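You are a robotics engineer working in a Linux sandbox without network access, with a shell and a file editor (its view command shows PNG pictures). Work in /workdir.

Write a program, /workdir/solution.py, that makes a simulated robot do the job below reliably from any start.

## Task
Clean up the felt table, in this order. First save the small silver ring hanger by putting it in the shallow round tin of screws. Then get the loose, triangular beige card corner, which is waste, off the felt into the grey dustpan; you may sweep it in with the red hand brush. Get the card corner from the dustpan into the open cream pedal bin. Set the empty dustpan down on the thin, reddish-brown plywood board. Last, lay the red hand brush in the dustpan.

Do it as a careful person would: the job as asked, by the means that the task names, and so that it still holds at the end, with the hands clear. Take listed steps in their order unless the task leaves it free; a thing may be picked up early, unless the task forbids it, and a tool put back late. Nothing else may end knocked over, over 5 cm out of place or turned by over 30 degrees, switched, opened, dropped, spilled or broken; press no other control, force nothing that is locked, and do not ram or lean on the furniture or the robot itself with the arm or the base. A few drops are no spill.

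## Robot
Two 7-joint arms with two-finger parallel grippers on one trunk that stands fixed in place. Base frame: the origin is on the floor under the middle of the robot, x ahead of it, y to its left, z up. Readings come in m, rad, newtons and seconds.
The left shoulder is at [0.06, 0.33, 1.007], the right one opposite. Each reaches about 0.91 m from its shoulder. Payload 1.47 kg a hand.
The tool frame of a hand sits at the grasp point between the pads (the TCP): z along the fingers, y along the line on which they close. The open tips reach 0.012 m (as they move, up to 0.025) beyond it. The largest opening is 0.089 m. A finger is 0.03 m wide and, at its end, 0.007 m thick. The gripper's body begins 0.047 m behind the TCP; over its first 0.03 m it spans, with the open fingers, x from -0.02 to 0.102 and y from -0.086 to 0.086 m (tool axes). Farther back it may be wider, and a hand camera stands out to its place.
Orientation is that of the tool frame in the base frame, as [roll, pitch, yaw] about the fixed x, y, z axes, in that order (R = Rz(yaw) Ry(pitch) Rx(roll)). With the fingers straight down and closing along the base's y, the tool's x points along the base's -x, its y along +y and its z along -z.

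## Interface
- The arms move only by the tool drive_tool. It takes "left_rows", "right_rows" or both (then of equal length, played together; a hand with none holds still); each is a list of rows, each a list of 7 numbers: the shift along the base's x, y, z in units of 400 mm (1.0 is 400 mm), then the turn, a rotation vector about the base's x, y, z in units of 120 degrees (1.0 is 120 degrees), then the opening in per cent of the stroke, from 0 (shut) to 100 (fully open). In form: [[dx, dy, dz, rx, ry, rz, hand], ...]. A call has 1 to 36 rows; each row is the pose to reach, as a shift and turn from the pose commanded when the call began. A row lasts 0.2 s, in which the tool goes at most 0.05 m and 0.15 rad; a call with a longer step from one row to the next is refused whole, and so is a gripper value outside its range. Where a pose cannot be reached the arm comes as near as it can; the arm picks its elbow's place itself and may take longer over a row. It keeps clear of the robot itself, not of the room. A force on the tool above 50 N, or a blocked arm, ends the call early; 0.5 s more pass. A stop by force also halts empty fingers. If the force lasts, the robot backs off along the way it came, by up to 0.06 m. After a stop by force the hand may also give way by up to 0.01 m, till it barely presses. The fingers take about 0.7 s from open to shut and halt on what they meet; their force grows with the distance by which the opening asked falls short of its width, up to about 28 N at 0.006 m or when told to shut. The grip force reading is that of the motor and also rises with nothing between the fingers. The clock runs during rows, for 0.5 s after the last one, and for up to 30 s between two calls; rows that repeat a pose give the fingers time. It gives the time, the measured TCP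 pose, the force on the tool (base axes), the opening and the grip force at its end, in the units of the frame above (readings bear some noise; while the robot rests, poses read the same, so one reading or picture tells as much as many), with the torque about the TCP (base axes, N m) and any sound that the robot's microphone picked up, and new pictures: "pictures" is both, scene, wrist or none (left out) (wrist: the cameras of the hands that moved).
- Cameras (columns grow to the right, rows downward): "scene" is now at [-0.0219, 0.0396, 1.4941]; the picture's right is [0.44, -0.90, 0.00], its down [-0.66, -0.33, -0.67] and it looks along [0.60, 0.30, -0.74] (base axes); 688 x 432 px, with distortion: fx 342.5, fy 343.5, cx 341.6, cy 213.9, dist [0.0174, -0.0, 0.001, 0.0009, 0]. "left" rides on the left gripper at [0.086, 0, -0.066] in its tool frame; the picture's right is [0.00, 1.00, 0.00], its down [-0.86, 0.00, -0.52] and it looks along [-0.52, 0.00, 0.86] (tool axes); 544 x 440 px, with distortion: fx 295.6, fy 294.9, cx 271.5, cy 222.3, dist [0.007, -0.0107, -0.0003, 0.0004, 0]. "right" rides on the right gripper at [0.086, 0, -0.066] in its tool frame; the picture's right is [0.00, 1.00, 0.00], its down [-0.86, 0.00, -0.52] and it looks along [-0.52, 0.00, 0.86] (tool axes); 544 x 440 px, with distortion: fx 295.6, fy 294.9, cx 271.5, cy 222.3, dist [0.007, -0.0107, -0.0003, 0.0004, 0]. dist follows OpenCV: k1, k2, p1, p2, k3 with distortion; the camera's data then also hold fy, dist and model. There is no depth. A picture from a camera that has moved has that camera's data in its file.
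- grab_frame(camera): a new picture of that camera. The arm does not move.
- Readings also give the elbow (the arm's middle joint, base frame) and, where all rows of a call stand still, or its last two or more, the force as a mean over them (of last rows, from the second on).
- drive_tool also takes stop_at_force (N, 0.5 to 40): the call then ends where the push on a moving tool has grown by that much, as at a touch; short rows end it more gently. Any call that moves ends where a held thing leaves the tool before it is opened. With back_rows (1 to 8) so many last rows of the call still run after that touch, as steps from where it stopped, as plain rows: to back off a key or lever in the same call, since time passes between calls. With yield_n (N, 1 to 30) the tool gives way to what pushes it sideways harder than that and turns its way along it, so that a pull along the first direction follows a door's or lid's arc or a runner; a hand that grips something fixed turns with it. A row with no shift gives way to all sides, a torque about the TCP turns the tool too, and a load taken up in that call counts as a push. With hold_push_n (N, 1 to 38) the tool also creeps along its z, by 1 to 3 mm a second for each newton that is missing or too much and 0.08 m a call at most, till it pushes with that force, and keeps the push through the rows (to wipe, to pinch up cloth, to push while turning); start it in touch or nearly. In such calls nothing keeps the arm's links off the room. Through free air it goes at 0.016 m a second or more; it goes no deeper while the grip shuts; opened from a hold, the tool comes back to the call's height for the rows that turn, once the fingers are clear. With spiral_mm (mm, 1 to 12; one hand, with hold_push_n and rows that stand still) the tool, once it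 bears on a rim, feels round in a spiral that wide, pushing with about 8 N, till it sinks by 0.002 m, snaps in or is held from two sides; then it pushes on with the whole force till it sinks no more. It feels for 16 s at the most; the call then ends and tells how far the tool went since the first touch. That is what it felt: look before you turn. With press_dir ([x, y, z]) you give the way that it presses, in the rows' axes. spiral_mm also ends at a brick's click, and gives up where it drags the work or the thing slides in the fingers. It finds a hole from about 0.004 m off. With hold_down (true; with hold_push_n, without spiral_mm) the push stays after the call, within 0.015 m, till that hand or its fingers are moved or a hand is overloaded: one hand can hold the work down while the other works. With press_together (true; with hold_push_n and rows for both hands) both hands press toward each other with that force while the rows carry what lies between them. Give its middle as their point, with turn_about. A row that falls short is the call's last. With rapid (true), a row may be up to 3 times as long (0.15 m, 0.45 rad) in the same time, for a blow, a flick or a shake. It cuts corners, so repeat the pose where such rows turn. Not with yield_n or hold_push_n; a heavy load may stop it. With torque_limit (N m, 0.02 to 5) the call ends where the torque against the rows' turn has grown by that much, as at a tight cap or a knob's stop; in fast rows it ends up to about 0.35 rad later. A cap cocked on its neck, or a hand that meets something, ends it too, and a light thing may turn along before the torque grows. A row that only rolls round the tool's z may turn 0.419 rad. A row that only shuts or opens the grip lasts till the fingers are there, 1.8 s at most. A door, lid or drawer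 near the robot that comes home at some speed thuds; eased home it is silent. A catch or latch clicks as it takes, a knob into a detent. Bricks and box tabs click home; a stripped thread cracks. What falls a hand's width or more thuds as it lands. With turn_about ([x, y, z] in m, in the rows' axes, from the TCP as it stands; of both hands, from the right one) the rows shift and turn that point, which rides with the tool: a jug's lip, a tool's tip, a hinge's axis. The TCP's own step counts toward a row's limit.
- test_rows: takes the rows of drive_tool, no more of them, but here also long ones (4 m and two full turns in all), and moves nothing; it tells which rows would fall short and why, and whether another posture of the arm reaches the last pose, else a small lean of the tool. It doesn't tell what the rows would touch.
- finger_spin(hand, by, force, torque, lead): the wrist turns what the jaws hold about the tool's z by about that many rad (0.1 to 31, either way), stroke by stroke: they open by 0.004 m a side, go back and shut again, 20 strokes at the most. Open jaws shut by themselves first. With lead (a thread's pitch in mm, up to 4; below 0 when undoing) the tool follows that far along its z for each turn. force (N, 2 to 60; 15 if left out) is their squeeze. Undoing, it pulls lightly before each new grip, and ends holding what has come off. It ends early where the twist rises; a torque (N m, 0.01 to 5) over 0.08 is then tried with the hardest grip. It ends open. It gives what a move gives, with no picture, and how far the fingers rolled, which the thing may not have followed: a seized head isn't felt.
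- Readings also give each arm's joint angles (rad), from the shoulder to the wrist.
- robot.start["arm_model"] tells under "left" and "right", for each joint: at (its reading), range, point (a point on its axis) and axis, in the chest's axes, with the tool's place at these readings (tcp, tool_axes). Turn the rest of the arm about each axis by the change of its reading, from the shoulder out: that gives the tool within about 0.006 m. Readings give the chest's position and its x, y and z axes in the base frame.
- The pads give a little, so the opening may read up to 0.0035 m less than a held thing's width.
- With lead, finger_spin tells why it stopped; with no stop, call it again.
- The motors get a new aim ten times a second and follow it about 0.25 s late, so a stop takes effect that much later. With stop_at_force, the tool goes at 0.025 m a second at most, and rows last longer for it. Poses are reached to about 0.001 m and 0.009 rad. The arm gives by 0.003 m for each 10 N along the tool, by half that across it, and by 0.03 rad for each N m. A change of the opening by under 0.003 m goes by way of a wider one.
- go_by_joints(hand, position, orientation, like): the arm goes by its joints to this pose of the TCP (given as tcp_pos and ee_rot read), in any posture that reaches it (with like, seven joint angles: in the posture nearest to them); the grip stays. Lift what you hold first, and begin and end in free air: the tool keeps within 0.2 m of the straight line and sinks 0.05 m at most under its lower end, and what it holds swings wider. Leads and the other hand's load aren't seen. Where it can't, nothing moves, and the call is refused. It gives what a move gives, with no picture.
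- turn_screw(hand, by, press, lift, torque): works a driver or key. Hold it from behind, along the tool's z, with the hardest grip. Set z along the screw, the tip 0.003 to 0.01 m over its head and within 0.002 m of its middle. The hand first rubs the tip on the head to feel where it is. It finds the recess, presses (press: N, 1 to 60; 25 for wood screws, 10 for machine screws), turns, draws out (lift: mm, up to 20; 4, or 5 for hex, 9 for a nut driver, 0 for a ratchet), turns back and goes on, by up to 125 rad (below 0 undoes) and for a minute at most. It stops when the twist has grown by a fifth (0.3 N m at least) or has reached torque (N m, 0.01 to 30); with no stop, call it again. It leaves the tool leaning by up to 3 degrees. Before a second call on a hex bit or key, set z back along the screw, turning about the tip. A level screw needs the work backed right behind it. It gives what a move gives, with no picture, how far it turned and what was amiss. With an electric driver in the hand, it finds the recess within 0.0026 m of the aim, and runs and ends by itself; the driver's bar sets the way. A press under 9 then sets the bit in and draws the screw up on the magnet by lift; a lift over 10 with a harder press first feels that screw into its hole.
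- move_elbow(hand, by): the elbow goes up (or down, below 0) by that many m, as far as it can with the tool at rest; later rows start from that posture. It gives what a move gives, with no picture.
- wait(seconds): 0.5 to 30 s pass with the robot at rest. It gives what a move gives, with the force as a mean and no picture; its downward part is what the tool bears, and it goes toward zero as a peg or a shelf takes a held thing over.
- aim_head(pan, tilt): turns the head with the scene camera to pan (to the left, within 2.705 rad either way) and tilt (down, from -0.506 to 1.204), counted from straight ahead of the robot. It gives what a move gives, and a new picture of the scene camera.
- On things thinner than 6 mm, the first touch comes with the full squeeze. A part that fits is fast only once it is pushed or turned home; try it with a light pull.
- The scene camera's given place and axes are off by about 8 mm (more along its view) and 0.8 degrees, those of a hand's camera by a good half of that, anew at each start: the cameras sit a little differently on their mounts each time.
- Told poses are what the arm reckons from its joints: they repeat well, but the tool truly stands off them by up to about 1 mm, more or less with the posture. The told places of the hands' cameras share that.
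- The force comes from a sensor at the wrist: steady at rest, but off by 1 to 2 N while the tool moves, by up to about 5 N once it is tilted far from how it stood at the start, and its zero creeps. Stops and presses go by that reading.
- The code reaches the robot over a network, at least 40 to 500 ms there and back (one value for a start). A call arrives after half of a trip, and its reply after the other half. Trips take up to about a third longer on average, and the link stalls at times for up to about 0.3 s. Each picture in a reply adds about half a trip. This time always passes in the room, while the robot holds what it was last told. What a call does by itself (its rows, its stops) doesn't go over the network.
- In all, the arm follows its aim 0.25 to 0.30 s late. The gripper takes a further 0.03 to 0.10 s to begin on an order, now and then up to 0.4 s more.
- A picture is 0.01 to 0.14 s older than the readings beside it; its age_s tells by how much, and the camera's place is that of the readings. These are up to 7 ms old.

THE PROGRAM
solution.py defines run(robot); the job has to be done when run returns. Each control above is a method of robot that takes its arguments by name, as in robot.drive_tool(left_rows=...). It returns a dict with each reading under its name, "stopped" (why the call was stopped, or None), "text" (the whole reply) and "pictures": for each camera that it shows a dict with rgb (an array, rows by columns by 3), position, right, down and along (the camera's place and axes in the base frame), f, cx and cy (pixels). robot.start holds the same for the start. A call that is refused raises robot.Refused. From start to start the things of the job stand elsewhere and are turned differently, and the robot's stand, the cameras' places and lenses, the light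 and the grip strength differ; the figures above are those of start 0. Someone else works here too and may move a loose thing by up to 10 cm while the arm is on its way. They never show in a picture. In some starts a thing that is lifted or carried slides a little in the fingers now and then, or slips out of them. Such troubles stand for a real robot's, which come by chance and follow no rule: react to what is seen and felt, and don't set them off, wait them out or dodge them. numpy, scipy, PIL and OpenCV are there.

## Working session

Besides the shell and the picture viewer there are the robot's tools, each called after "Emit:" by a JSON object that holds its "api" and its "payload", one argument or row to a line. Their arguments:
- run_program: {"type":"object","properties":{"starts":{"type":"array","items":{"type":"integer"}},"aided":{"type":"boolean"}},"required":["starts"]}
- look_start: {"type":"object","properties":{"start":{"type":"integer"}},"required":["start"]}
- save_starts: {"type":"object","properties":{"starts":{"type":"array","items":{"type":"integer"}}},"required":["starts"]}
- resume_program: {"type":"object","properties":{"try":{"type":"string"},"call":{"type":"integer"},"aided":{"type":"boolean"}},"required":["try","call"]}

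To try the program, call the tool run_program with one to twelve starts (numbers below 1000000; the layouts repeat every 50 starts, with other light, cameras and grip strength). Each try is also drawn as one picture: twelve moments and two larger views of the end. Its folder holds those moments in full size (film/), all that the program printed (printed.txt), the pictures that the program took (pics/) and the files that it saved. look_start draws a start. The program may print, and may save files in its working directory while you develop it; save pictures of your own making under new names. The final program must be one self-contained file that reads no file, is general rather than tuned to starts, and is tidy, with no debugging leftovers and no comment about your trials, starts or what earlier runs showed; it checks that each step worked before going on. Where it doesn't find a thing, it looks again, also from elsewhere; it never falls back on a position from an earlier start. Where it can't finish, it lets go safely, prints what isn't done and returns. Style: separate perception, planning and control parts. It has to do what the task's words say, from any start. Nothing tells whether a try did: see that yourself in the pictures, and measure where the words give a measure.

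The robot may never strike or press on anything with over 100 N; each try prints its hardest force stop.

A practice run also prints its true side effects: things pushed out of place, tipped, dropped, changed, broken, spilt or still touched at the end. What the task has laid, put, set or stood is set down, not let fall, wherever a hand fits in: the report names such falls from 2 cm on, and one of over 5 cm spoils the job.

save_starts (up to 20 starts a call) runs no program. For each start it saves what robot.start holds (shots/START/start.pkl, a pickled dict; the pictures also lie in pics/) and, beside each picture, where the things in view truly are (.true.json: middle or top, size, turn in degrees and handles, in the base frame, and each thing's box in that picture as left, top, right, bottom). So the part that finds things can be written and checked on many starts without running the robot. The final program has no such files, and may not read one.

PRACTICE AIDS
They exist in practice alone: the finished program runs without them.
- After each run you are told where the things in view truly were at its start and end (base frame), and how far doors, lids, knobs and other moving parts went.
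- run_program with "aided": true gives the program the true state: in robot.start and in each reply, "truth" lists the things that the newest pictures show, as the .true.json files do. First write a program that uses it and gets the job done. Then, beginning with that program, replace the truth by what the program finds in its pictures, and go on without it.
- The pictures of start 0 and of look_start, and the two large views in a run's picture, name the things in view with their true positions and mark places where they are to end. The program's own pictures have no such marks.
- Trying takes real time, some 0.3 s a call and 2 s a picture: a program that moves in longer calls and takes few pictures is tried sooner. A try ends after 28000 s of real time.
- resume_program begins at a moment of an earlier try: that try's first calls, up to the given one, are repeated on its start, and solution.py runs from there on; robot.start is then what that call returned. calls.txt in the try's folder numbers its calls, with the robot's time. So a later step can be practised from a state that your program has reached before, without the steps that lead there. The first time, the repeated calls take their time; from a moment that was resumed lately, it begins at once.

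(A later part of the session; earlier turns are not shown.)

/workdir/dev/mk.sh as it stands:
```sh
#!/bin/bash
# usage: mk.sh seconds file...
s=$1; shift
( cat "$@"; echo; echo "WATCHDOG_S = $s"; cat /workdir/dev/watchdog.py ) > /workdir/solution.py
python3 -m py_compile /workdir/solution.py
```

```bash
cd /workdir; ls dev dev/src; wc -l dev/src/*; cat dev/build.sh; cat dev/ed.py; cat dev/tcnt.py
```

```text
dev:
aided_lib.py
aided_run.py
brief.py
build.sh
cal
carve.py
col0.py
colors.py
common.py
crops.py
cstat.py
data.py
dbg.py
ed.py
err1.pkl
exp10.py
exp2.py
exp3.py
exp4.py
exp5.py
exp6.py
exp7.py
exp8.py
exp9.py
gbin.py
gen3.py
godev.py
grab_routes.py
kin0.py
logger.py
logs.py
mk.sh
mont.py
moves.py
ovl.py
ovl2.py
poses3.py
pv.py
replay.py
routes
sh2.py
show.py
src
summ.py
summ2.py
t159.py
t159b.py
t75.py
t75b.py
t75c.py
tanom.py
tanom2.py
tbin.py
tbin2.py
tbin3.py
tbin4.py
tcal.py
tcnt.py
tconf.py
tdrift.py
tedge.py
tfar.py
tfind.py
tfing.py
tgeo.py
tgeo2.py
tgrasp.py
topview.py
tplan.py
trank.py
tref.py
troom.py
troute.py
troute2.py
tscale.py
tshow.py
tsurv.py
ttrack.py
tver.py
tview.py
twall.py
twall2.py
verdict.py
vox.pkl
watchdog.py
x0.py
zero.py

dev/src:
00_head.py
10_arm.py
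20_things.py
30_view.py
35_fit.py
40_eyes.py
50_plan.py
55_goals.py
60_control.py
70_job.py
   136 dev/src/00_head.py
   150 dev/src/10_arm.py
   160 dev/src/20_things.py
   273 dev/src/30_view.py
   356 dev/src/35_fit.py
   209 dev/src/40_eyes.py
   446 dev/src/50_plan.py
   114 dev/src/55_goals.py
   312 dev/src/60_control.py
   279 dev/src/70_job.py
  2435 total
#!/bin/bash
cd /workdir/dev; ./mk.sh ${1:-900} src/*.py logger.py
def sub(f,a,b):
    f=f if '/' in f else '/workdir/dev/src/'+[x for x in sorted(__import__('os').listdir('/workdir/dev/src')) if x.startswith(f)][0]
    s=open(f).read();assert s.count(a)==1,(f,s.count(a),a);open(f,'w').write(s.replace(a,b))
def between(f,a,b,new):
    "replace from the start of a up to (not including) b; b None: to the end"
    f=f if '/' in f else '/workdir/dev/src/'+[x for x in sorted(__import__('os').listdir('/workdir/dev/src')) if x.startswith(f)][0]
    s=open(f).read();assert s.count(a)==1,(f,s.count(a),a);i=s.index(a);j=len(s) if b is None else s.index(b,i+1);open(f,'w').write(s[:i]+new+s[j:])
"tcnt.py RUN FROM STOP: prints every fit that is judged between two calls"
import sys;sys.path.insert(0,'/workdir/dev')
import replay as R
from common import *
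s0=R.src
R.src=lambda: s0()+'''
_N=[0]
_c=Arms.call
def _cc(s,*a,**k): _N[0]+=1;return _c(s,*a,**k)
Arms.call=_cc
_f=fit
def fit(thing,backdrops,others,anchor=None):
    r=_f(thing,backdrops,others,anchor)
    if _N[0]>=%d and r: print(_N[0],[b.view.camera for b in backdrops],r.thing.shape.name,r.thing.pose.p.round(3),round(np.degrees(r.thing.pose.yaw)),np.round(r[2:],2),'anch' if thing.pose is anchor else '')
    return r
'''%int(sys.argv[2])
S,job=R.replay(sys.argv[1],stop=int(sys.argv[3]))
```

```bash
cd /workdir; cat dev/src/00_head.py dev/src/10_arm.py dev/src/20_things.py
```

```text
"""Clean up the felt table.

The hanger goes into the screw tin, the card corner into the dustpan and from there into the
pedal bin, the dustpan onto the plywood board, and the brush into the dustpan.

Parts: geometry, models of the robot and the things, perception, planning, control, the job.
All lengths are in metres and all angles in radians, in the robot's base frame.
"""
from collections import namedtuple
from contextlib import suppress
from functools import cached_property, lru_cache, partial
from itertools import islice, product

import cv2
import numpy as np
from scipy.optimize import least_squares
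from scipy.spatial.transform import Rotation

TABLE = 0.80
UP = np.array([0.0, 0.0, 1.0])
HANDS = ("left", "right")


class Trouble(Exception):
    """A step that cannot be done as planned."""


# ======================================================================================
# Geometry
# ======================================================================================

def turn(angle, i, j):
    """Rotation matrices that turn axis i toward axis j."""
    angle = np.asarray(angle, float)
    out = np.zeros(angle.shape + (3, 3))
    out[..., i, i] = out[..., j, j] = np.cos(angle)
    out[..., j, i] = np.sin(angle)
    out[..., i, j] = -out[..., j, i]
    out[..., 3 - i - j, 3 - i - j] = 1.0
    return out


def rot_x(angle):
    return turn(angle, 1, 2)


def rot_y(angle):
    return turn(angle, 2, 0)


def rot_z(angle):
    return turn(angle, 0, 1)


def wrap(angle):
    return (angle + np.pi) % (2 * np.pi) - np.pi


def norm(v):
    return np.linalg.norm(v, axis=-1)


def unit(v):
    v = np.asarray(v, float)
    return v / norm(v)[..., None]


def heading(angle):
    return np.array([np.cos(angle), np.sin(angle), 0.0])


def bearing(v):
    return np.arctan2(v[1], v[0])


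class Pose(namedtuple("Pose", "p R")):
    """A place and an orientation; a @ b chains two of them."""

    @staticmethod
    def flat(x, y, yaw, z=TABLE):
        return Pose(np.array([x, y, z], float), rot_z(yaw))

    def __matmul__(self, other):
        return Pose(self.p + self.R @ other.p, self.R @ other.R)

    def inverse(self):
        return Pose(-self.p @ self.R, self.R.T)

    def place(self, points):
        return np.asarray(points, float) @ self.R.T + self.p

    def local(self, points):
        return (np.asarray(points, float) - self.p) @ self.R

    def shifted(self, by):
        return Pose(self.p + by, self.R)

    def raised(self, by):
        return self.shifted(by * UP)

    def turn_to(self, other):
        return Rotation.from_matrix(other.R @ self.R.T).as_rotvec()

    def toward(self, other, share):
        spin = Rotation.from_rotvec(self.turn_to(other) * share).as_matrix()
        return Pose(self.p + (other.p - self.p) * share, spin @ self.R)

    @property
    def yaw(self):
        return bearing(self.R[:, 0])


def line_of_poses(start, end, step, turn_step):
    """Evenly spaced poses after start, up to and including end."""
    count = int(max(norm(end.p - start.p) / step, norm(start.turn_to(end)) / turn_step)) + 1
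    return [start.toward(end, k / count) for k in range(1, count + 1)]


def box(x0, x1, y0, y1, z0, z1):
    return np.array([(x, y, z) for x in (x0, x1) for y in (y0, y1) for z in (z0, z1)])


def turns(count):
    return np.linspace(0, 2 * np.pi, count, endpoint=False)


def ring(radius, z, count=28):
    a = turns(count)
    return np.stack([radius * np.cos(a), radius * np.sin(a), np.full(count, z)], 1)


def box_distance(points, low, high):
    """Signed distance of points from an axis-aligned box."""
    d = np.maximum(low - points, points - high)
    return norm(np.maximum(d, 0)) + np.minimum(d.max(-1), 0)


# ======================================================================================
# Model of the robot
# ======================================================================================

SHOULDER = {"left": np.array([0.06, 0.33, 1.007]), "right": np.array([0.06, -0.33, 1.007])}
JOINT_SIGN = {"left": np.array([-1.0, 1, -1, 1, -1, 1, -1]), "right": np.ones(7)}
JOINT_LOW = np.array([-3.054, -2.024, -3.054, -0.052, -3.054, -1.658, -3.054])
JOINT_HIGH = np.array([3.054, 2.059, 3.054, 3.159, 3.054, 3.106, 3.054])
UPPER_ARM = np.array([0.0525, 0.0, 0.293])
FOREARM = np.array([-0.0775, 0.0, 0.3425])
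WRIST_TO_TCP = np.array([-0.076, 0.0, 0.2468])
TOOL_FLIP = np.diag([-1.0, -1.0, 1.0])
FINGERS_DOWN = np.diag([-1.0, 1.0, -1.0])
FULL_OPENING = 0.089
HAND_CAMERA = Pose(np.array([0.086, 0.0, -0.066]),
                   np.array([[0.0, -0.856, -0.517], [1.0, 0.0, 0.0], [0.0, -0.517, 0.856]]))
HEAD = np.array([-0.10, 0.0, 1.55])

# Balls (x, y, z, radius) that enclose each link of the left arm; the right arm is its mirror.
LINK_BALLS = [np.array(balls) for balls in (
    [(0, 0, -.2, .066), (0, 0, -.13, .064), (0, 0, -.06, .066), (0, 0, 0, .064)],
    [(0, -.083, 0, .058), (0, -.088, .055, .052), (0, -.083, .11, .056), (0, -.04, .11, .053),
     (0, 0, .11, .054), (0, 0, .16, .052)],
    [(-.0525, 0, -.09, .051), (-.048, 0, -.045, .053), (-.025, -.01, -.01, .06),
     (0, -.02, 0, .053), (0, .025, 0, .05)],
    [(0, .073, 0, .051), (-.038, .076, .048, .047), (-.0775, .068, .095, .051),
     (-.0775, .03, .1, .05), (-.0775, 0, .1, .048), (-.0775, 0, .145, .048)],
    [(0, 0, -.16, .047), (0, .012, -.12, .044), (0, .045, -.085, .04), (0, .056, -.045, .039),
     (0, .053, 0, .047)],
    [(0, .01, 0, .046), (0, -.02, 0, .045), (-.04, -.005, .005, .049), (-.08, 0, 0, .048),
     (-.076, 0, .045, .045), (-.076, 0, .085, .043)],
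)]
PALM_BALLS = np.array([
    (0, 0, -.155, .043), (0, .012, -.122, .044), (0, -.012, -.122, .044), (0, .022, -.092, .037),
    (0, -.022, -.092, .037), (0, .028, -.068, .029), (0, -.028, -.068, .029), (0, 0, -.068, .029),
    (-.038, 0, -.1, .028), (.094, 0, -.076, .026), (.07, 0, -.098, .015), (.05, 0, -.112, .015)])


def tip_reach(opening):
    """How far the fingertips stand beyond the TCP."""
    return np.interp(opening, [0, .022, .044, .067, .089], [.025, .0255, .0238, .0195, .0123])


def hand_balls(opening):
    """Balls that enclose the gripper and its camera, in the tool frame."""
    tip, half = tip_reach(opening), opening / 2
    finger = [(x, half + .004, tip - back, .007)
              for x in (-.009, 0, .009) for back in (.007, .019, .031)]
    finger += [(0, half + .011, tip - .042, .016), (0, .044 + .3 * opening, tip - .076, .017),
               (0, .028 + .4 * opening, tip - .06, .016)]
    finger = np.array(finger)
    return np.vstack([PALM_BALLS, finger, finger * [1, -1, 1, 1]])


def link_frames(hand, joints):
    """Origins and axes of the six links and of the tool, for any batch of joint angles."""
    q = np.asarray(joints) * JOINT_SIGN[hand]
    axes = [rot_z(q[..., 0])]
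    for k in range(1, 7):
        axes.append(axes[-1] @ (rot_y if k % 2 else rot_z)(q[..., k]))
    axes[6] = axes[6] @ TOOL_FLIP
    shoulder = np.broadcast_to(SHOULDER[hand], q.shape[:-1] + (3,))
    elbow = shoulder + axes[2] @ UPPER_ARM
    wrist = elbow + axes[3] @ FOREARM
    tcp = wrist + axes[5] @ WRIST_TO_TCP
    return list(zip((shoulder, shoulder, elbow, elbow, wrist, wrist, tcp), axes))


def tool_pose(hand, joints):
    return Pose(*link_frames(hand, joints)[6])


def arm_balls(hand, joints, tool_balls):
    """Centres and radii of the balls round an arm, and the link that each belongs to."""
    mirror = [1, 1 if hand == "left" else -1, 1, 1]
    groups = [balls * mirror for balls in LINK_BALLS] + [tool_balls]
    centres = [origin[..., None, :] + balls[:, :3] @ np.swapaxes(axes, -1, -2)
               for (origin, axes), balls in zip(link_frames(hand, joints), groups)]
    link = np.repeat(np.arange(7), [len(balls) for balls in groups])
    return np.concatenate(centres, -2), np.vstack(groups)[:, 3], link


def elbow_height(hand, joints):
    """How far the elbow stands over the line from shoulder to wrist, or over the TCP if that is more."""
    shoulder, elbow, wrist, tcp = (origin for origin, _ in link_frames(hand, joints)[::2])
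    along = unit(wrist - shoulder)
    upward = unit(UP - along[..., 2:] * along + 1e-9)
    return np.maximum(((elbow - shoulder) * upward).sum(-1), (elbow - tcp)[..., 2])


def joint_room(joints):
    """The least distance of any joint from its stops."""
    return np.minimum(joints - JOINT_LOW, JOINT_HIGH - joints).min(-1)


def postures(hand, pose, count=72):
    """Joint angles that reach a tool pose, in closed form for a spread of last-joint angles."""
    q7 = np.linspace(-2.85, 2.85, count)
    axes6 = pose.R @ TOOL_FLIP @ rot_z(-q7)
    reach = pose.p - axes6 @ WRIST_TO_TCP - SHOULDER[hand]
    upper, fore = norm(UPPER_ARM), norm(FOREARM)
    cosine = (norm(reach) ** 2 - upper ** 2 - fore ** 2) / (2 * upper * fore)
    straight = np.arctan2(UPPER_ARM[0], UPPER_ARM[2]) - np.arctan2(FOREARM[0], FOREARM[2])
    q4 = straight + np.arccos(np.clip(cosine, -1, 1))
    in4 = rot_y(-q4) @ UPPER_ARM + FOREARM
    in6 = np.einsum("nji,nj->ni", axes6, reach)
    ratio = in4[:, 2] / np.hypot(in6[:, 0], in6[:, 2])
    ok = (abs(cosine) < 1) & (abs(ratio) < 1)
    q7, q4, axes6, in4, in6, ratio = (a[ok] for a in (q7, q4, axes6, in4, in6, ratio))
    found = []
    for wrist_side in (1, -1):
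        q6 = wrap(wrist_side * np.arccos(ratio) - np.arctan2(in6[:, 0], in6[:, 2]))
        in5 = np.einsum("nij,nj->ni", rot_y(q6), in6)
        q5 = wrap(np.arctan2(in4[:, 1], in4[:, 0]) - np.arctan2(in5[:, 1], in5[:, 0]))
        axes3 = axes6 @ rot_y(-q6) @ rot_z(-q5) @ rot_y(-q4)
        for side in (1, -1):
            q1 = np.arctan2(side * axes3[:, 1, 2], side * axes3[:, 0, 2])
            q2 = side * np.arccos(np.clip(axes3[:, 2, 2], -1, 1))
            q3 = np.arctan2(side * axes3[:, 2, 1], -side * axes3[:, 2, 0])
            found.append(np.stack([q1, q2, q3, q4, q5, q6, q7], 1))
    found = np.concatenate(found) * JOINT_SIGN[hand]
    return found[joint_room(found) > 0.2]


def follow(hand, joints, poses):
    """The joint angles along a line of poses when the joints move as little as they can.

    Takes a batch of start postures. Returns the angles at each pose and the worst miss.
    """
    q = np.array(joints, float)
    track, miss = [], np.zeros(len(q))
    for pose in poses:
        for sweep in range(4):
            frames = link_frames(hand, q)
            tcp, axes = frames[6]
            spin = 0.5 * np.cross(axes, pose.R, axis=-2).sum(-1)
            error = np.concatenate([pose.p - tcp, 0.3 * spin], -1)
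            if sweep == 3 or norm(error).max() < 3e-4:
                break
            axis = np.stack([R[..., 1 if k % 2 else 2] for k, (_, R) in enumerate(frames)], 1)
            axis = axis * JOINT_SIGN[hand][:, None]
            lever = tcp[:, None] - np.stack([origin for origin, _ in frames], 1)
            jac = np.concatenate([np.cross(axis, lever), 0.3 * axis], -1)
            gram = np.swapaxes(jac, 1, 2) @ jac + 3e-5 * np.eye(6)
            q = q + np.clip((jac @ np.linalg.solve(gram, error[..., None]))[..., 0], -0.4, 0.4)
        track.append(q)
        miss = np.maximum(miss, norm(error))
    return np.stack(track, 1), miss


# ======================================================================================
# Models of the things
# ======================================================================================

Part = namedtuple("Part", "points colour")
Grip = namedtuple("Grip", "point width cost rolls sag", defaults=[(0,), 0.0])
Thing = namedtuple("Thing", "shape pose")
Wall = namedtuple("Wall", "normal offset")
Load = namedtuple("Load", "shape pose sag")


class Shape:
    """A thing as it rests on a level surface: its convex parts and the places to take it by.

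    At a grip the jaws shut along the thing's y, or rolled about its x by one of the grip's rolls.
    The fingers may lean along its x by any of the leans. Rolls and leans are given in degrees.
    A grip's sag is the angle by which the thing's far end may swing down under its own weight.
    The fingertips stay above the floor, a height in the thing's frame. A thing that is too large
    to be known by its outline in a close picture has lines: chains of points along its plainest edges.
    """

    def __init__(self, name, parts, grips=(), leans=(0,), floor=0.001, lines=(), upright=Pose.flat(0, 0, 0, 0)):
        self.name, self.parts, self.grips, self.leans, self.floor = name, parts, grips, leans, floor
        self.upright = upright
        self.edges = np.array([pair for line in lines for pair in zip(line, line[1:])])
        self.lows = np.array([part.points.min(0) for part in parts])
        self.highs = np.array([part.points.max(0) for part in parts])
        self.corners = np.vstack([part.points for part in parts])
        self.middle = (self.lows.min(0) + self.highs.max(0)) / 2
        self.radius = norm(self.corners - self.middle).max()

    def distance(self, points):
        return box_distance(points[..., None, :], self.lows, self.highs).min(-1)

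    @cached_property
    def skin(self):
        """Points spread over the thing, the outermost ones first."""
        cloud = np.vstack([np.linspace(part.points[:, None], part.points[None], 7).reshape(-1, 3)
                           for part in self.parts])
        gap = norm(cloud - self.middle)
        chosen = []
        while gap.max() > min(0.03, 0.6 * self.radius) or not chosen:
            chosen.append(cloud[gap.argmax()])
            to_new = norm(cloud - chosen[-1])
            gap = np.minimum(gap, to_new) if len(chosen) > 1 else to_new
        return np.array(chosen)

    def tipped(self, by, grips):
        """The same thing resting on another side."""
        floor = (self.corners @ by.T)[:, 2].min()
        moved = Pose(-floor * UP, by)
        parts = [Part(moved.place(part.points), part.colour) for part in self.parts]
        grips = [grip._replace(point=moved.place(grip.point)) for grip in grips]
        return Shape(self.name, parts, grips, self.leans, upright=moved)


def bar(start, end, width):
    """A bar along x; each of its ends is (x, lowest z, highest z)."""
    return np.array([(x, y, z) for x, *heights in (start, end)
                     for y in (-width / 2, width / 2) for z in heights])


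def drum(bottom, top):
    """A round body; its bottom and its top are each (radius, z)."""
    return np.vstack([ring(*bottom), ring(*top)])


def wire(a, b):
    return np.vstack([box(-.001, .001, -.001, .001, -.001, .001) + end for end in (a, b)])


HANGER = Shape("hanger", [
    Part(np.vstack([box(-.011, .005, -.0058, .0058, 0, .002), ring(.0064, .001, 8) - (.011, 0, 0)]), "mirror"),
    *(Part(wire(a, b) * (1, side, 1), "mirror") for side in (-1, 1) for a, b in (
        ((.004, .0052, .002), (.011, .0063, .009)), ((.011, .0063, .009), (.0145, 0, .0125)))),
], [Grip((.006, y, .002), .015, 25 * abs(y)) for y in (0, .004, -.004)], leans=(0, 12, 25), floor=0.0005)

TIN_RADIUS = 0.041
TIN = Shape("tin", [Part(drum((TIN_RADIUS, 0), (TIN_RADIUS, .014)), "steel")])


def wedge(bottom, top):
    return np.array([(x, y, z) for x, y in ((-.038, 0), (.038, 0), (0, .038)) for z in (bottom, top)])


CARD = Shape("card", [Part(wedge(0, .026), "card or shade"), Part(wedge(.026, .027), "card")],
             [Grip((0, .019, .012), .038, 0)], leans=(0, 15, -15, 30))
FALLEN_CARDS = [Shape("card", [Part(wedge(0, .027), "card")], leans=CARD.leans).tipped(by, [Grip(point, .027, 0)])
                for by, point in ((rot_x(np.pi / 2), (0, .012, .0135)),
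                                  (rot_x(np.pi / 2) @ rot_z(-0.75 * np.pi), (0, .016, .0135)))]

PAN_FLOOR = 0.003
PAN_BODY = np.array([(-.046, -.1225), (.1715, .1225)])
PAN = Shape("dustpan", [
    Part(box(-.044, .128, -.1225, .1225, 0, PAN_FLOOR), "grey"),
    Part(box(.128, .1715, -.1225, .1225, 0, .002), "dark"),
    Part(box(-.046, -.034, -.1225, .1225, 0, .05), "grey"),
    *(Part(bar(start, end, .004) + (0, side * .1205, 0), "grey") for side in (-1, 1) for start, end in (
        ((-.044, 0, .05), (.005, 0, .05)), ((.005, 0, .05), (.06, 0, .034)),
        ((.06, 0, .034), (.16, 0, .006)))),
    Part(bar((-.044, .033, .051), (-.1715, .047, .064), .024), "grey"),
], [Grip((.03, side * .1205, .026), .004, 0) for side in (-1, 1)],
    leans=(0, 15, -15, 30, -30, 45, -45), floor=PAN_FLOOR + 0.003, lines=[
    *(np.array([(-.044, 0, .05), (.005, 0, .05), (.06, 0, .034), (.11, 0, .02), (.16, 0, .006)]) + (0, y, 0)
      for y in (-.121, .121)),
    *(np.linspace((x, -.12, z), (x, .12, z), 5) for x, z in ((-.045, .05), (.128, .003), (.1715, .001))),
    *(np.linspace((-.05, y, .047), (-.16, y, .06), 3) for y in (-.012, .012))])

HANDLE_GRIPS = [Grip((x, 0, z), .023, cost, (0, 15, -15, 30, -30, 62, -62, 72, -72), 0.7) for x, z, cost in (
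    (-.04, .061, .3), (-.08, .063, .9), (-.118, .066, 1.8))]


def head_grips(z, width, rolls=(0,)):
    places = ((.035, 0), (.075, .2), (.003, .25), (.105, .6), (.125, 1.0))
    return [Grip((x, 0, z), width, cost, rolls) for x, cost in places]


BRUSH = Shape("brush", [
    Part(box(-.017, .138, -.017, .017, .046, .063), "red"),
    Part(bar((.005, .049, .069), (-.135, .057, .076), .022), "red"),
    Part(box(-.012, .14, -.018, .018, 0, .046), "bristle"),
], head_grips(.056, .035, (0, 12, -12, 22, -22, 30, -30)) + HANDLE_GRIPS, leans=(0, 15, -15, 30, -30, 45, 58, 70))
FALLEN_BRUSHES = [
    *(BRUSH.tipped(rot_x(side * np.pi / 2), head_grips(.0315, .06) + HANDLE_GRIPS) for side in (1, -1)),
    BRUSH.tipped(rot_x(np.pi) @ rot_y(-0.05), head_grips(.035, .03) + HANDLE_GRIPS)]

BOARD_HALF = np.array([.195, .145])
BOARD_TOP = 0.004
BOARD = Shape("board", [Part(box(-.195, .195, -.145, .145, 0, BOARD_TOP), "wood")])

BIN_RADIUS, BIN_HEIGHT, LID_MIDDLE = 0.125, 0.345, np.array([0, .143, .474])


class BinShape(Shape):
    """The open bin: its y axis points to the upright lid."""

    def distance(self, points):
        """The distance from its wall, lid and fittings, with room for a misjudged lid."""
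        share = np.clip(points[..., 2] / BIN_HEIGHT, 0, 1)
        wall = np.hypot(norm(points[..., :2]) - (.112 + .006 * share), points[..., 2] - share * BIN_HEIGHT)
        from_lid = points - LID_MIDDLE
        lid = np.hypot(np.maximum(norm(from_lid[..., ::2]) - BIN_RADIUS, 0), from_lid[..., 1])
        fittings = box_distance(points[..., None, :], self.lows[3:], self.highs[3:]) - (.022, .018, .005)
        return np.minimum.reduce([wall - .011, lid - .022, fittings.min(-1)])


BIN = BinShape("bin", [
    Part(drum((.119, .022), (.12, .34)), "cream"),
    Part(drum((BIN_RADIUS, .34), (BIN_RADIUS, BIN_HEIGHT)), "dark"),
    Part(drum((.123, -.008), (.123, .008)) @ rot_x(np.radians(86)).T + LID_MIDDLE, "cream"),
    Part(box(-.028, .028, .121, .138, .328, .35), "dark"),
    Part(box(-.024, .024, .148, .16, .598, .616), "dark"),
    Part(box(-.04, .04, -.18, -.11, .01, .046), "dark"),
], lines=[np.resize(ring(.121, BIN_HEIGHT), (29, 3))])

FRAME_LEAN = 0.13

STANCES = {"hanger": [HANGER], "tin": [TIN], "card": [CARD, *FALLEN_CARDS], "dustpan": [PAN],
           "brush": [BRUSH, *FALLEN_BRUSHES], "board": [BOARD], "bin": [BIN]}
```

```bash
cd /workdir; cat dev/src/30_view.py
```

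```text
# ======================================================================================
# Perception: cameras
# ======================================================================================

class Grid:
    """A raster laid over a level plane; rows run along x and columns along y."""

    def __init__(self, low, high, cell):
        self.low, self.cell = np.array(low[:2], float), cell
        self.shape = tuple(np.ceil((np.array(high[:2]) - self.low) / cell).astype(int))

    def points(self, z):
        x, y = (self.low[k] + self.cell * np.arange(self.shape[k]) for k in (0, 1))
        return np.stack(np.broadcast_arrays(x[:, None], y[None, :], z), -1)

    def point(self, row, col, z):
        return np.stack(np.broadcast_arrays(self.low[0] + self.cell * np.asarray(row),
                                            self.low[1] + self.cell * np.asarray(col), z), -1)

    def index(self, points):
        """Rows and columns of points, held within the raster."""
        at = np.round((np.asarray(points)[..., :2] - self.low) / self.cell).astype(int)
        return np.clip(at[..., 0], 0, self.shape[0] - 1), np.clip(at[..., 1], 0, self.shape[1] - 1)


def blur(image, sigma):
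    return cv2.GaussianBlur(np.asarray(image, np.float32), (0, 0), sigma)


def grow(mask, by):
    """Dilate a mask by so many pixels, or erode it if that is below zero."""
    disc = cv2.getStructuringElement(cv2.MORPH_ELLIPSE, (2 * abs(by) + 1,) * 2)
    return (cv2.dilate if by > 0 else cv2.erode)(mask.astype(np.uint8), disc) > 0


ANY = (-9, -8, 8, 9)
# For each colour, the bounds (none, full, full, none) on brightness, red, yellow and red less yellow.
COLOURS = {
    "felt": ((-9, -8, .25, .5), (-.16, -.1, .06, .12), (-.3, -.2, .07, .14), ANY),
    "dark": ((-9, -8, .3, .6), (-.2, -.12, .1, .18), (-.3, -.2, .15, .25), ANY),
    "grey": ((-.05, .25, 8, 9), (-.13, -.07, .04, .09), (-.2, -.12, .03, .08), ANY),
    "steel": ((.05, .35, 8, 9), (-.17, -.12, .04, .09), (-.12, -.06, .11, .17), ANY),
    "cream": ((.45, .8, 8, 9), (-.12, -.07, .06, .1), (-.05, 0, .15, .21), ANY),
    "wood": ((-.4, -.1, 8, 9), (.05, .13, .48, .6), (-.1, -.03, .42, .5), (-.03, .02, .22, .32)),
    "sheen": ((1.0, 1.3, 8, 9), (-.04, 0, .2, .3), (-.2, -.12, .05, .12), (-.03, 0, .22, .32)),
    "card": ((-.5, -.1, 1.3, 1.5), (.05, .1, .2, .26), (.1, .16, .36, .45), (-.26, -.19, -.05, -.01)),
    "red": (ANY, (.35, .6, 8, 9), ANY, (.25, .42, 8, 9)),
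    "bristle": ((-.5, .1, 8, 9), (-.03, .01, .15, .3), (.07, .13, .36, .45), (-9, -8, -.09, -.04)),
    "gold": (ANY, (.03, .1, .5, .6), (.4, .5, 8, 9), (-9, -8, -.15, -.08)),
}


def edge_field(image, faint):
    """The direction of the edges in an image as two rasters; edges fainter than a level count less."""
    gx, gy = (cv2.Sobel(blur(image, 0.8), cv2.CV_32F, k, 1 - k) / 8 for k in (0, 1))
    strength = gx * gx + gy * gy + faint ** 2
    return (gx * gx - gy * gy) / strength, 2 * gx * gy / strength


def paint(image, outline, value):
    if outline is not None:
        cv2.fillConvexPoly(image, cv2.convexHull(np.round(outline * 8).astype(np.int32)), value, shift=3)


class View:
    """One picture without its lens distortion, the camera's place, and what the robot leaves in sight."""

    NEAR = 0.03

    def __init__(self, camera, picture, cameras, robot_balls, things=(), carried=()):
        self.camera, self.cameras = camera, cameras
        axes = np.stack([picture[k] for k in ("right", "down", "along")], 1)
        self.told = Pose(np.array(picture["position"]), Rotation.from_matrix(axes).as_matrix())
        self.focal = np.array([picture["f"], picture.get("fy", picture["f"])])
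        self.centre = np.array([picture["cx"], picture["cy"]])
        self.size = picture["rgb"].shape[:2]
        lens = np.vstack([np.column_stack([np.diag(self.focal), self.centre]), UP])
        dist = np.array(picture.get("dist", np.zeros(5)), float)
        self.rgb, framed = (cv2.undistort(np.ascontiguousarray(image), lens, dist)
                            for image in (picture["rgb"], np.ones(self.size, np.float32)))
        self.free = grow(framed > 0.99, -1) & ~self.cover(*robot_balls) & ~self.shadow(carried, 0, 0.008)
        self.close = self.told.p[2] < TABLE + 0.33 or any(
            shape is BIN and norm((pose.p - self.told.p)[:2]) < 0.28 for shape, pose in things)
        self.colour = self.against_felt(self.free & ~self.shadow(things, 0))
        self.likenesses = {}

    @property
    def pose(self):
        return self.told @ self.cameras.offset[self.camera]

    def pixels(self, local):
        """Pixels of points given in the camera's frame; those behind it lie far outside."""
        return np.clip(local[..., :2] / np.maximum(local[..., 2:], 1e-4), -50, 50) * self.focal + self.centre

    def project(self, points):
        return self.pixels(self.pose.local(points))

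    def outline(self, local):
        """The pixels that span a convex body given in the camera's frame; None if it lies behind."""
        ahead = local[:, 2] > self.NEAR
        if ahead.all():
            return self.pixels(local)
        if not ahead.any():
            return None
        front, back = local[ahead][:, None], local[~ahead][None]
        cuts = front + (back - front) * (front[..., 2:] - self.NEAR) / (front[..., 2:] - back[..., 2:])
        return self.pixels(np.vstack([local[ahead], cuts.reshape(-1, 3)]))

    def on_plane(self, pixels, z):
        flat = (np.asarray(pixels, float) - self.centre) / self.focal
        return meet_plane(self.pose, np.column_stack([flat, np.ones(len(flat))]), z)

    def cover(self, centres, radii):
        """The mask of the pixels that balls cover."""
        mask = np.zeros(self.size, np.uint8)
        for centre, radius in zip(self.pose.local(centres), radii):
            if norm(centre) > 1.2 * radius:
                side = unit(np.cross(centre, [0.01, 1.0, 0.0]))
                axes = np.stack([side, np.cross(unit(centre), side), unit(centre)])
                wide = radius / np.sqrt(1 - (radius / norm(centre)) ** 2)
                paint(mask, self.outline(centre + ring(wide, 0, 12) @ axes), 1)
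        return mask > 0

    def shadow(self, things, above, margin=0.005):
        """The mask of the pixels taken up by those parts of some things that reach above a height."""
        mask = np.zeros(self.size, np.uint8)
        for shape, pose in things:
            for part in shape.parts:
                points = pose.place(part.points)
                if points[:, 2].max() > above:
                    swollen = part.points + margin * np.sign(part.points - part.points.mean(0))
                    paint(mask, self.outline(self.pose.local(pose.place(swollen))), 1)
        return mask > 0

    def sample(self, image, points):
        """The values of an image at a raster of points, and zero where these are out of sight."""
        uv = self.project(points).astype(np.float32)
        return cv2.remap(np.asarray(image, np.float32), uv[..., 0], uv[..., 1], cv2.INTER_LINEAR)

    def against_felt(self, bare):
        """Logarithms of brightness, red over green and green over blue, all taken from the felt's."""
        r, g, b = np.moveaxis(np.log(blur(self.rgb, 0.6) + 5), 2, 0)
        colour = np.stack([(r + 2 * g + b) / 4, blur(r - g, 0.7), blur(g - b, 0.7)])
        rows, cols = (a.ravel() for a in np.mgrid[0:self.size[0]:6, 0:self.size[1]:6])
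        spots = self.on_plane(np.stack([cols, rows], 1), TABLE)
        near = bare[rows, cols] & (spots[:, 0] > 0.15) & (norm(spots[:, :2]) < 1.2)
        values = colour[:, rows, cols].T
        usual, leeway = self.cameras.felt.get(self.camera, np.array([np.log(52), 0.03, 0.03])), 0.07
        if self.camera not in self.cameras.felt:
            leeway = 0.22
        values = values[near & (abs(values[:, 1:] - usual[1:]).max(1) < leeway) & (abs(values[:, 0] - usual[0]) < 0.8)]
        if len(values) >= 80:
            darkest = values[values[:, 0] <= np.percentile(values[:, 0], 40)]
            off = abs(values - np.median(darkest, 0)) / (0.5, 0.06, 0.06)
            usual = np.median(values[off.max(1) <= max(1, off.max(1).min())], 0)
            self.cameras.felt.setdefault(self.camera, usual)
        return colour - usual.astype(np.float32)[:, None, None]

    def likeness(self, colour):
        """How much each pixel looks like a named colour, from 0 to 1."""
        if colour not in self.likenesses:
            self.likenesses[colour] = (self.standing_out() if colour == "mirror" else
                                       np.maximum(self.within("wood"), self.within("sheen")) if colour == "wood" else
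                                       self.within(colour))
        return self.likenesses[colour]

    def within(self, colour):
        light, red, yellow = self.colour
        ramps = [np.minimum((value - a) / (b - a), (d - value) / (d - c))
                 for value, (a, b, c, d) in zip((light, red, yellow, red - yellow), COLOURS[colour])]
        glare = 0.8 * (colour in ("cream", "steel", "grey", "sheen")) * (self.rgb.min(2) > 235)
        return np.clip(np.minimum.reduce(ramps), glare, 1).astype(np.float32)

    def standing_out(self):
        """How much each pixel differs from what lies round it; a shadow on the felt does not count."""
        size = 2 * int(0.03 * self.focal[0] / max(self.pose.p[2] - TABLE, 0.12)) + 1
        light, red = self.colour[:2]
        usual_light, usual_red = (
            (cv2.medianBlur(np.clip(128 + gain * value, 0, 255).astype(np.uint8), size) - np.float32(127.5)) / gain
            for value, gain in ((light, 50), (red, 100)))
        contrast = np.maximum(light - usual_light, (usual_light - light) * (usual_light > 0.4))
        contrast = np.maximum(contrast, 1.5 * (usual_red - red))
        return np.clip((contrast - 0.1) / 0.25, 0, 1) * np.clip((0.2 - red) / 0.08, 0, 1)

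    @cached_property
    def edges(self):
        return edge_field(self.colour[0], 0.015)

    @cached_property
    def felt(self):
        """The mask of what looks like felt, with its speckles."""
        return cv2.medianBlur(self.likeness("felt"), 5) > 0.2


def meet_plane(camera, rays, z):
    world = rays @ camera.R.T
    return camera.p + world * ((z - camera.p[2]) / np.minimum(world[:, 2], -1e-3))[:, None]


class Cameras:
    """Finds how each camera truly sits, by making all pictures agree on the felt's speckles."""

    CAMERAS = ("scene", "left", "right")
    SPREAD = np.array([[.006, .006, .010, .010, .010, .010]] + [[.003, .003, .005, .005, .005, .005]] * 2)
    GRID = Grid((0.0, -1.2), (1.3, 1.2), 0.002)
    PATCH, SEARCH = 22, 26

    def __init__(self):
        self.errors = np.zeros((3, 6))
        self.offset = self.offsets(self.errors)
        self.felt, self.maps, self.ties, self.tied = {}, [], [], []

    def offsets(self, errors):
        return {camera: Pose(e[:3], Rotation.from_rotvec(e[3:]).as_matrix())
                for camera, e in zip(self.CAMERAS, errors)}

    def speckles(self, view):
        """The fine pattern of the felt, seen from above, and where it is in plain sight."""
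        points = self.GRID.points(TABLE)
        light = view.sample(view.colour[0], points)
        pattern = np.clip(blur(light, 0.9) - blur(light, 3.5), -0.12, 0.12)
        near = norm(points - view.pose.p) < 1.35
        plain = (view.sample(grow(view.free & ~grow(grow(~view.felt, -3), 4), -2), points) > 0.99) & near
        return pattern * plain, plain

    def add(self, view):
        """Tie a picture to the earlier ones and solve for the mounts again, unless its kind is well tied."""
        kind = (view.camera, view.pose.p[2] < TABLE + 0.3)
        if self.tied.count(kind) >= (4 if view.camera == "scene" else 2):
            return
        pattern, plain = self.speckles(view)
        entry, ties = (view, view.pose, pattern, plain), len(self.ties)
        shared = [np.count_nonzero(plain & other[3]) for other in self.maps]
        for k in np.argsort(shared)[::-1][:4]:
            self.tie(entry, self.maps[k])
        if len(self.ties) > ties or len(self.maps) < 5:
            self.maps.append(entry)
            self.tied.append(kind)
        if len(self.ties) > ties:
            solved = least_squares(self.misfit, (self.errors / self.SPREAD).ravel(), max_nfev=15)
            self.errors = solved.x.reshape(3, 6) * self.SPREAD
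            self.offset = self.offsets(self.errors)

    def tie(self, first, second):
        half, reach = self.PATCH, self.PATCH + self.SEARCH
        share = cv2.blur((first[3] & second[3]).astype(np.float32), (2 * half + 1,) * 2)
        rows, cols = np.nonzero(share[reach:-reach:half, reach:-reach:half] > 0.8)
        pairs = []
        for k in np.unique(np.linspace(0, len(rows) - 1, min(len(rows), 70)).astype(int)):
            row, col = reach + rows[k] * half, reach + cols[k] * half
            patch = first[2][row - half:row + half + 1, col - half:col + half + 1]
            field = second[2][row - reach:row + reach + 1, col - reach:col + reach + 1]
            score = cv2.matchTemplate(field, patch, cv2.TM_CCORR_NORMED)
            r, c = np.unravel_index(score.argmax(), score.shape)
            if 0 < r < len(score) - 1 and 0 < c < len(score) - 1 and score[r, c] > 5 * score.std():
                dr, dc = (0.5 * (a - b) / (a + b - 2 * score[r, c]) for a, b in (
                    (score[r - 1, c], score[r + 1, c]), (score[r, c - 1], score[r, c + 1])))
                pairs.append((row, col, row + r + dr - self.SEARCH, col + c + dc - self.SEARCH))
        if len(pairs) >= 4:
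            pairs = np.array(pairs)
            self.ties.append([(view, pose.local(self.GRID.point(*pairs[:, k:k + 2].T, TABLE)))
                              for k, (view, pose, _, _) in ((0, first), (2, second))])

    def misfit(self, scaled):
        offset = self.offsets(scaled.reshape(3, 6) * self.SPREAD)
        parts = [scaled]
        for tie in self.ties:
            a, b = (meet_plane(view.told @ offset[view.camera], rays, TABLE) for view, rays in tie)
            gap = (a - b)[:, :2].ravel() / 0.003
            parts.append(gap / (1 + gap ** 2) ** 0.3 * min(1.0, np.sqrt(15 / len(a))))
        return np.concatenate(parts)
```

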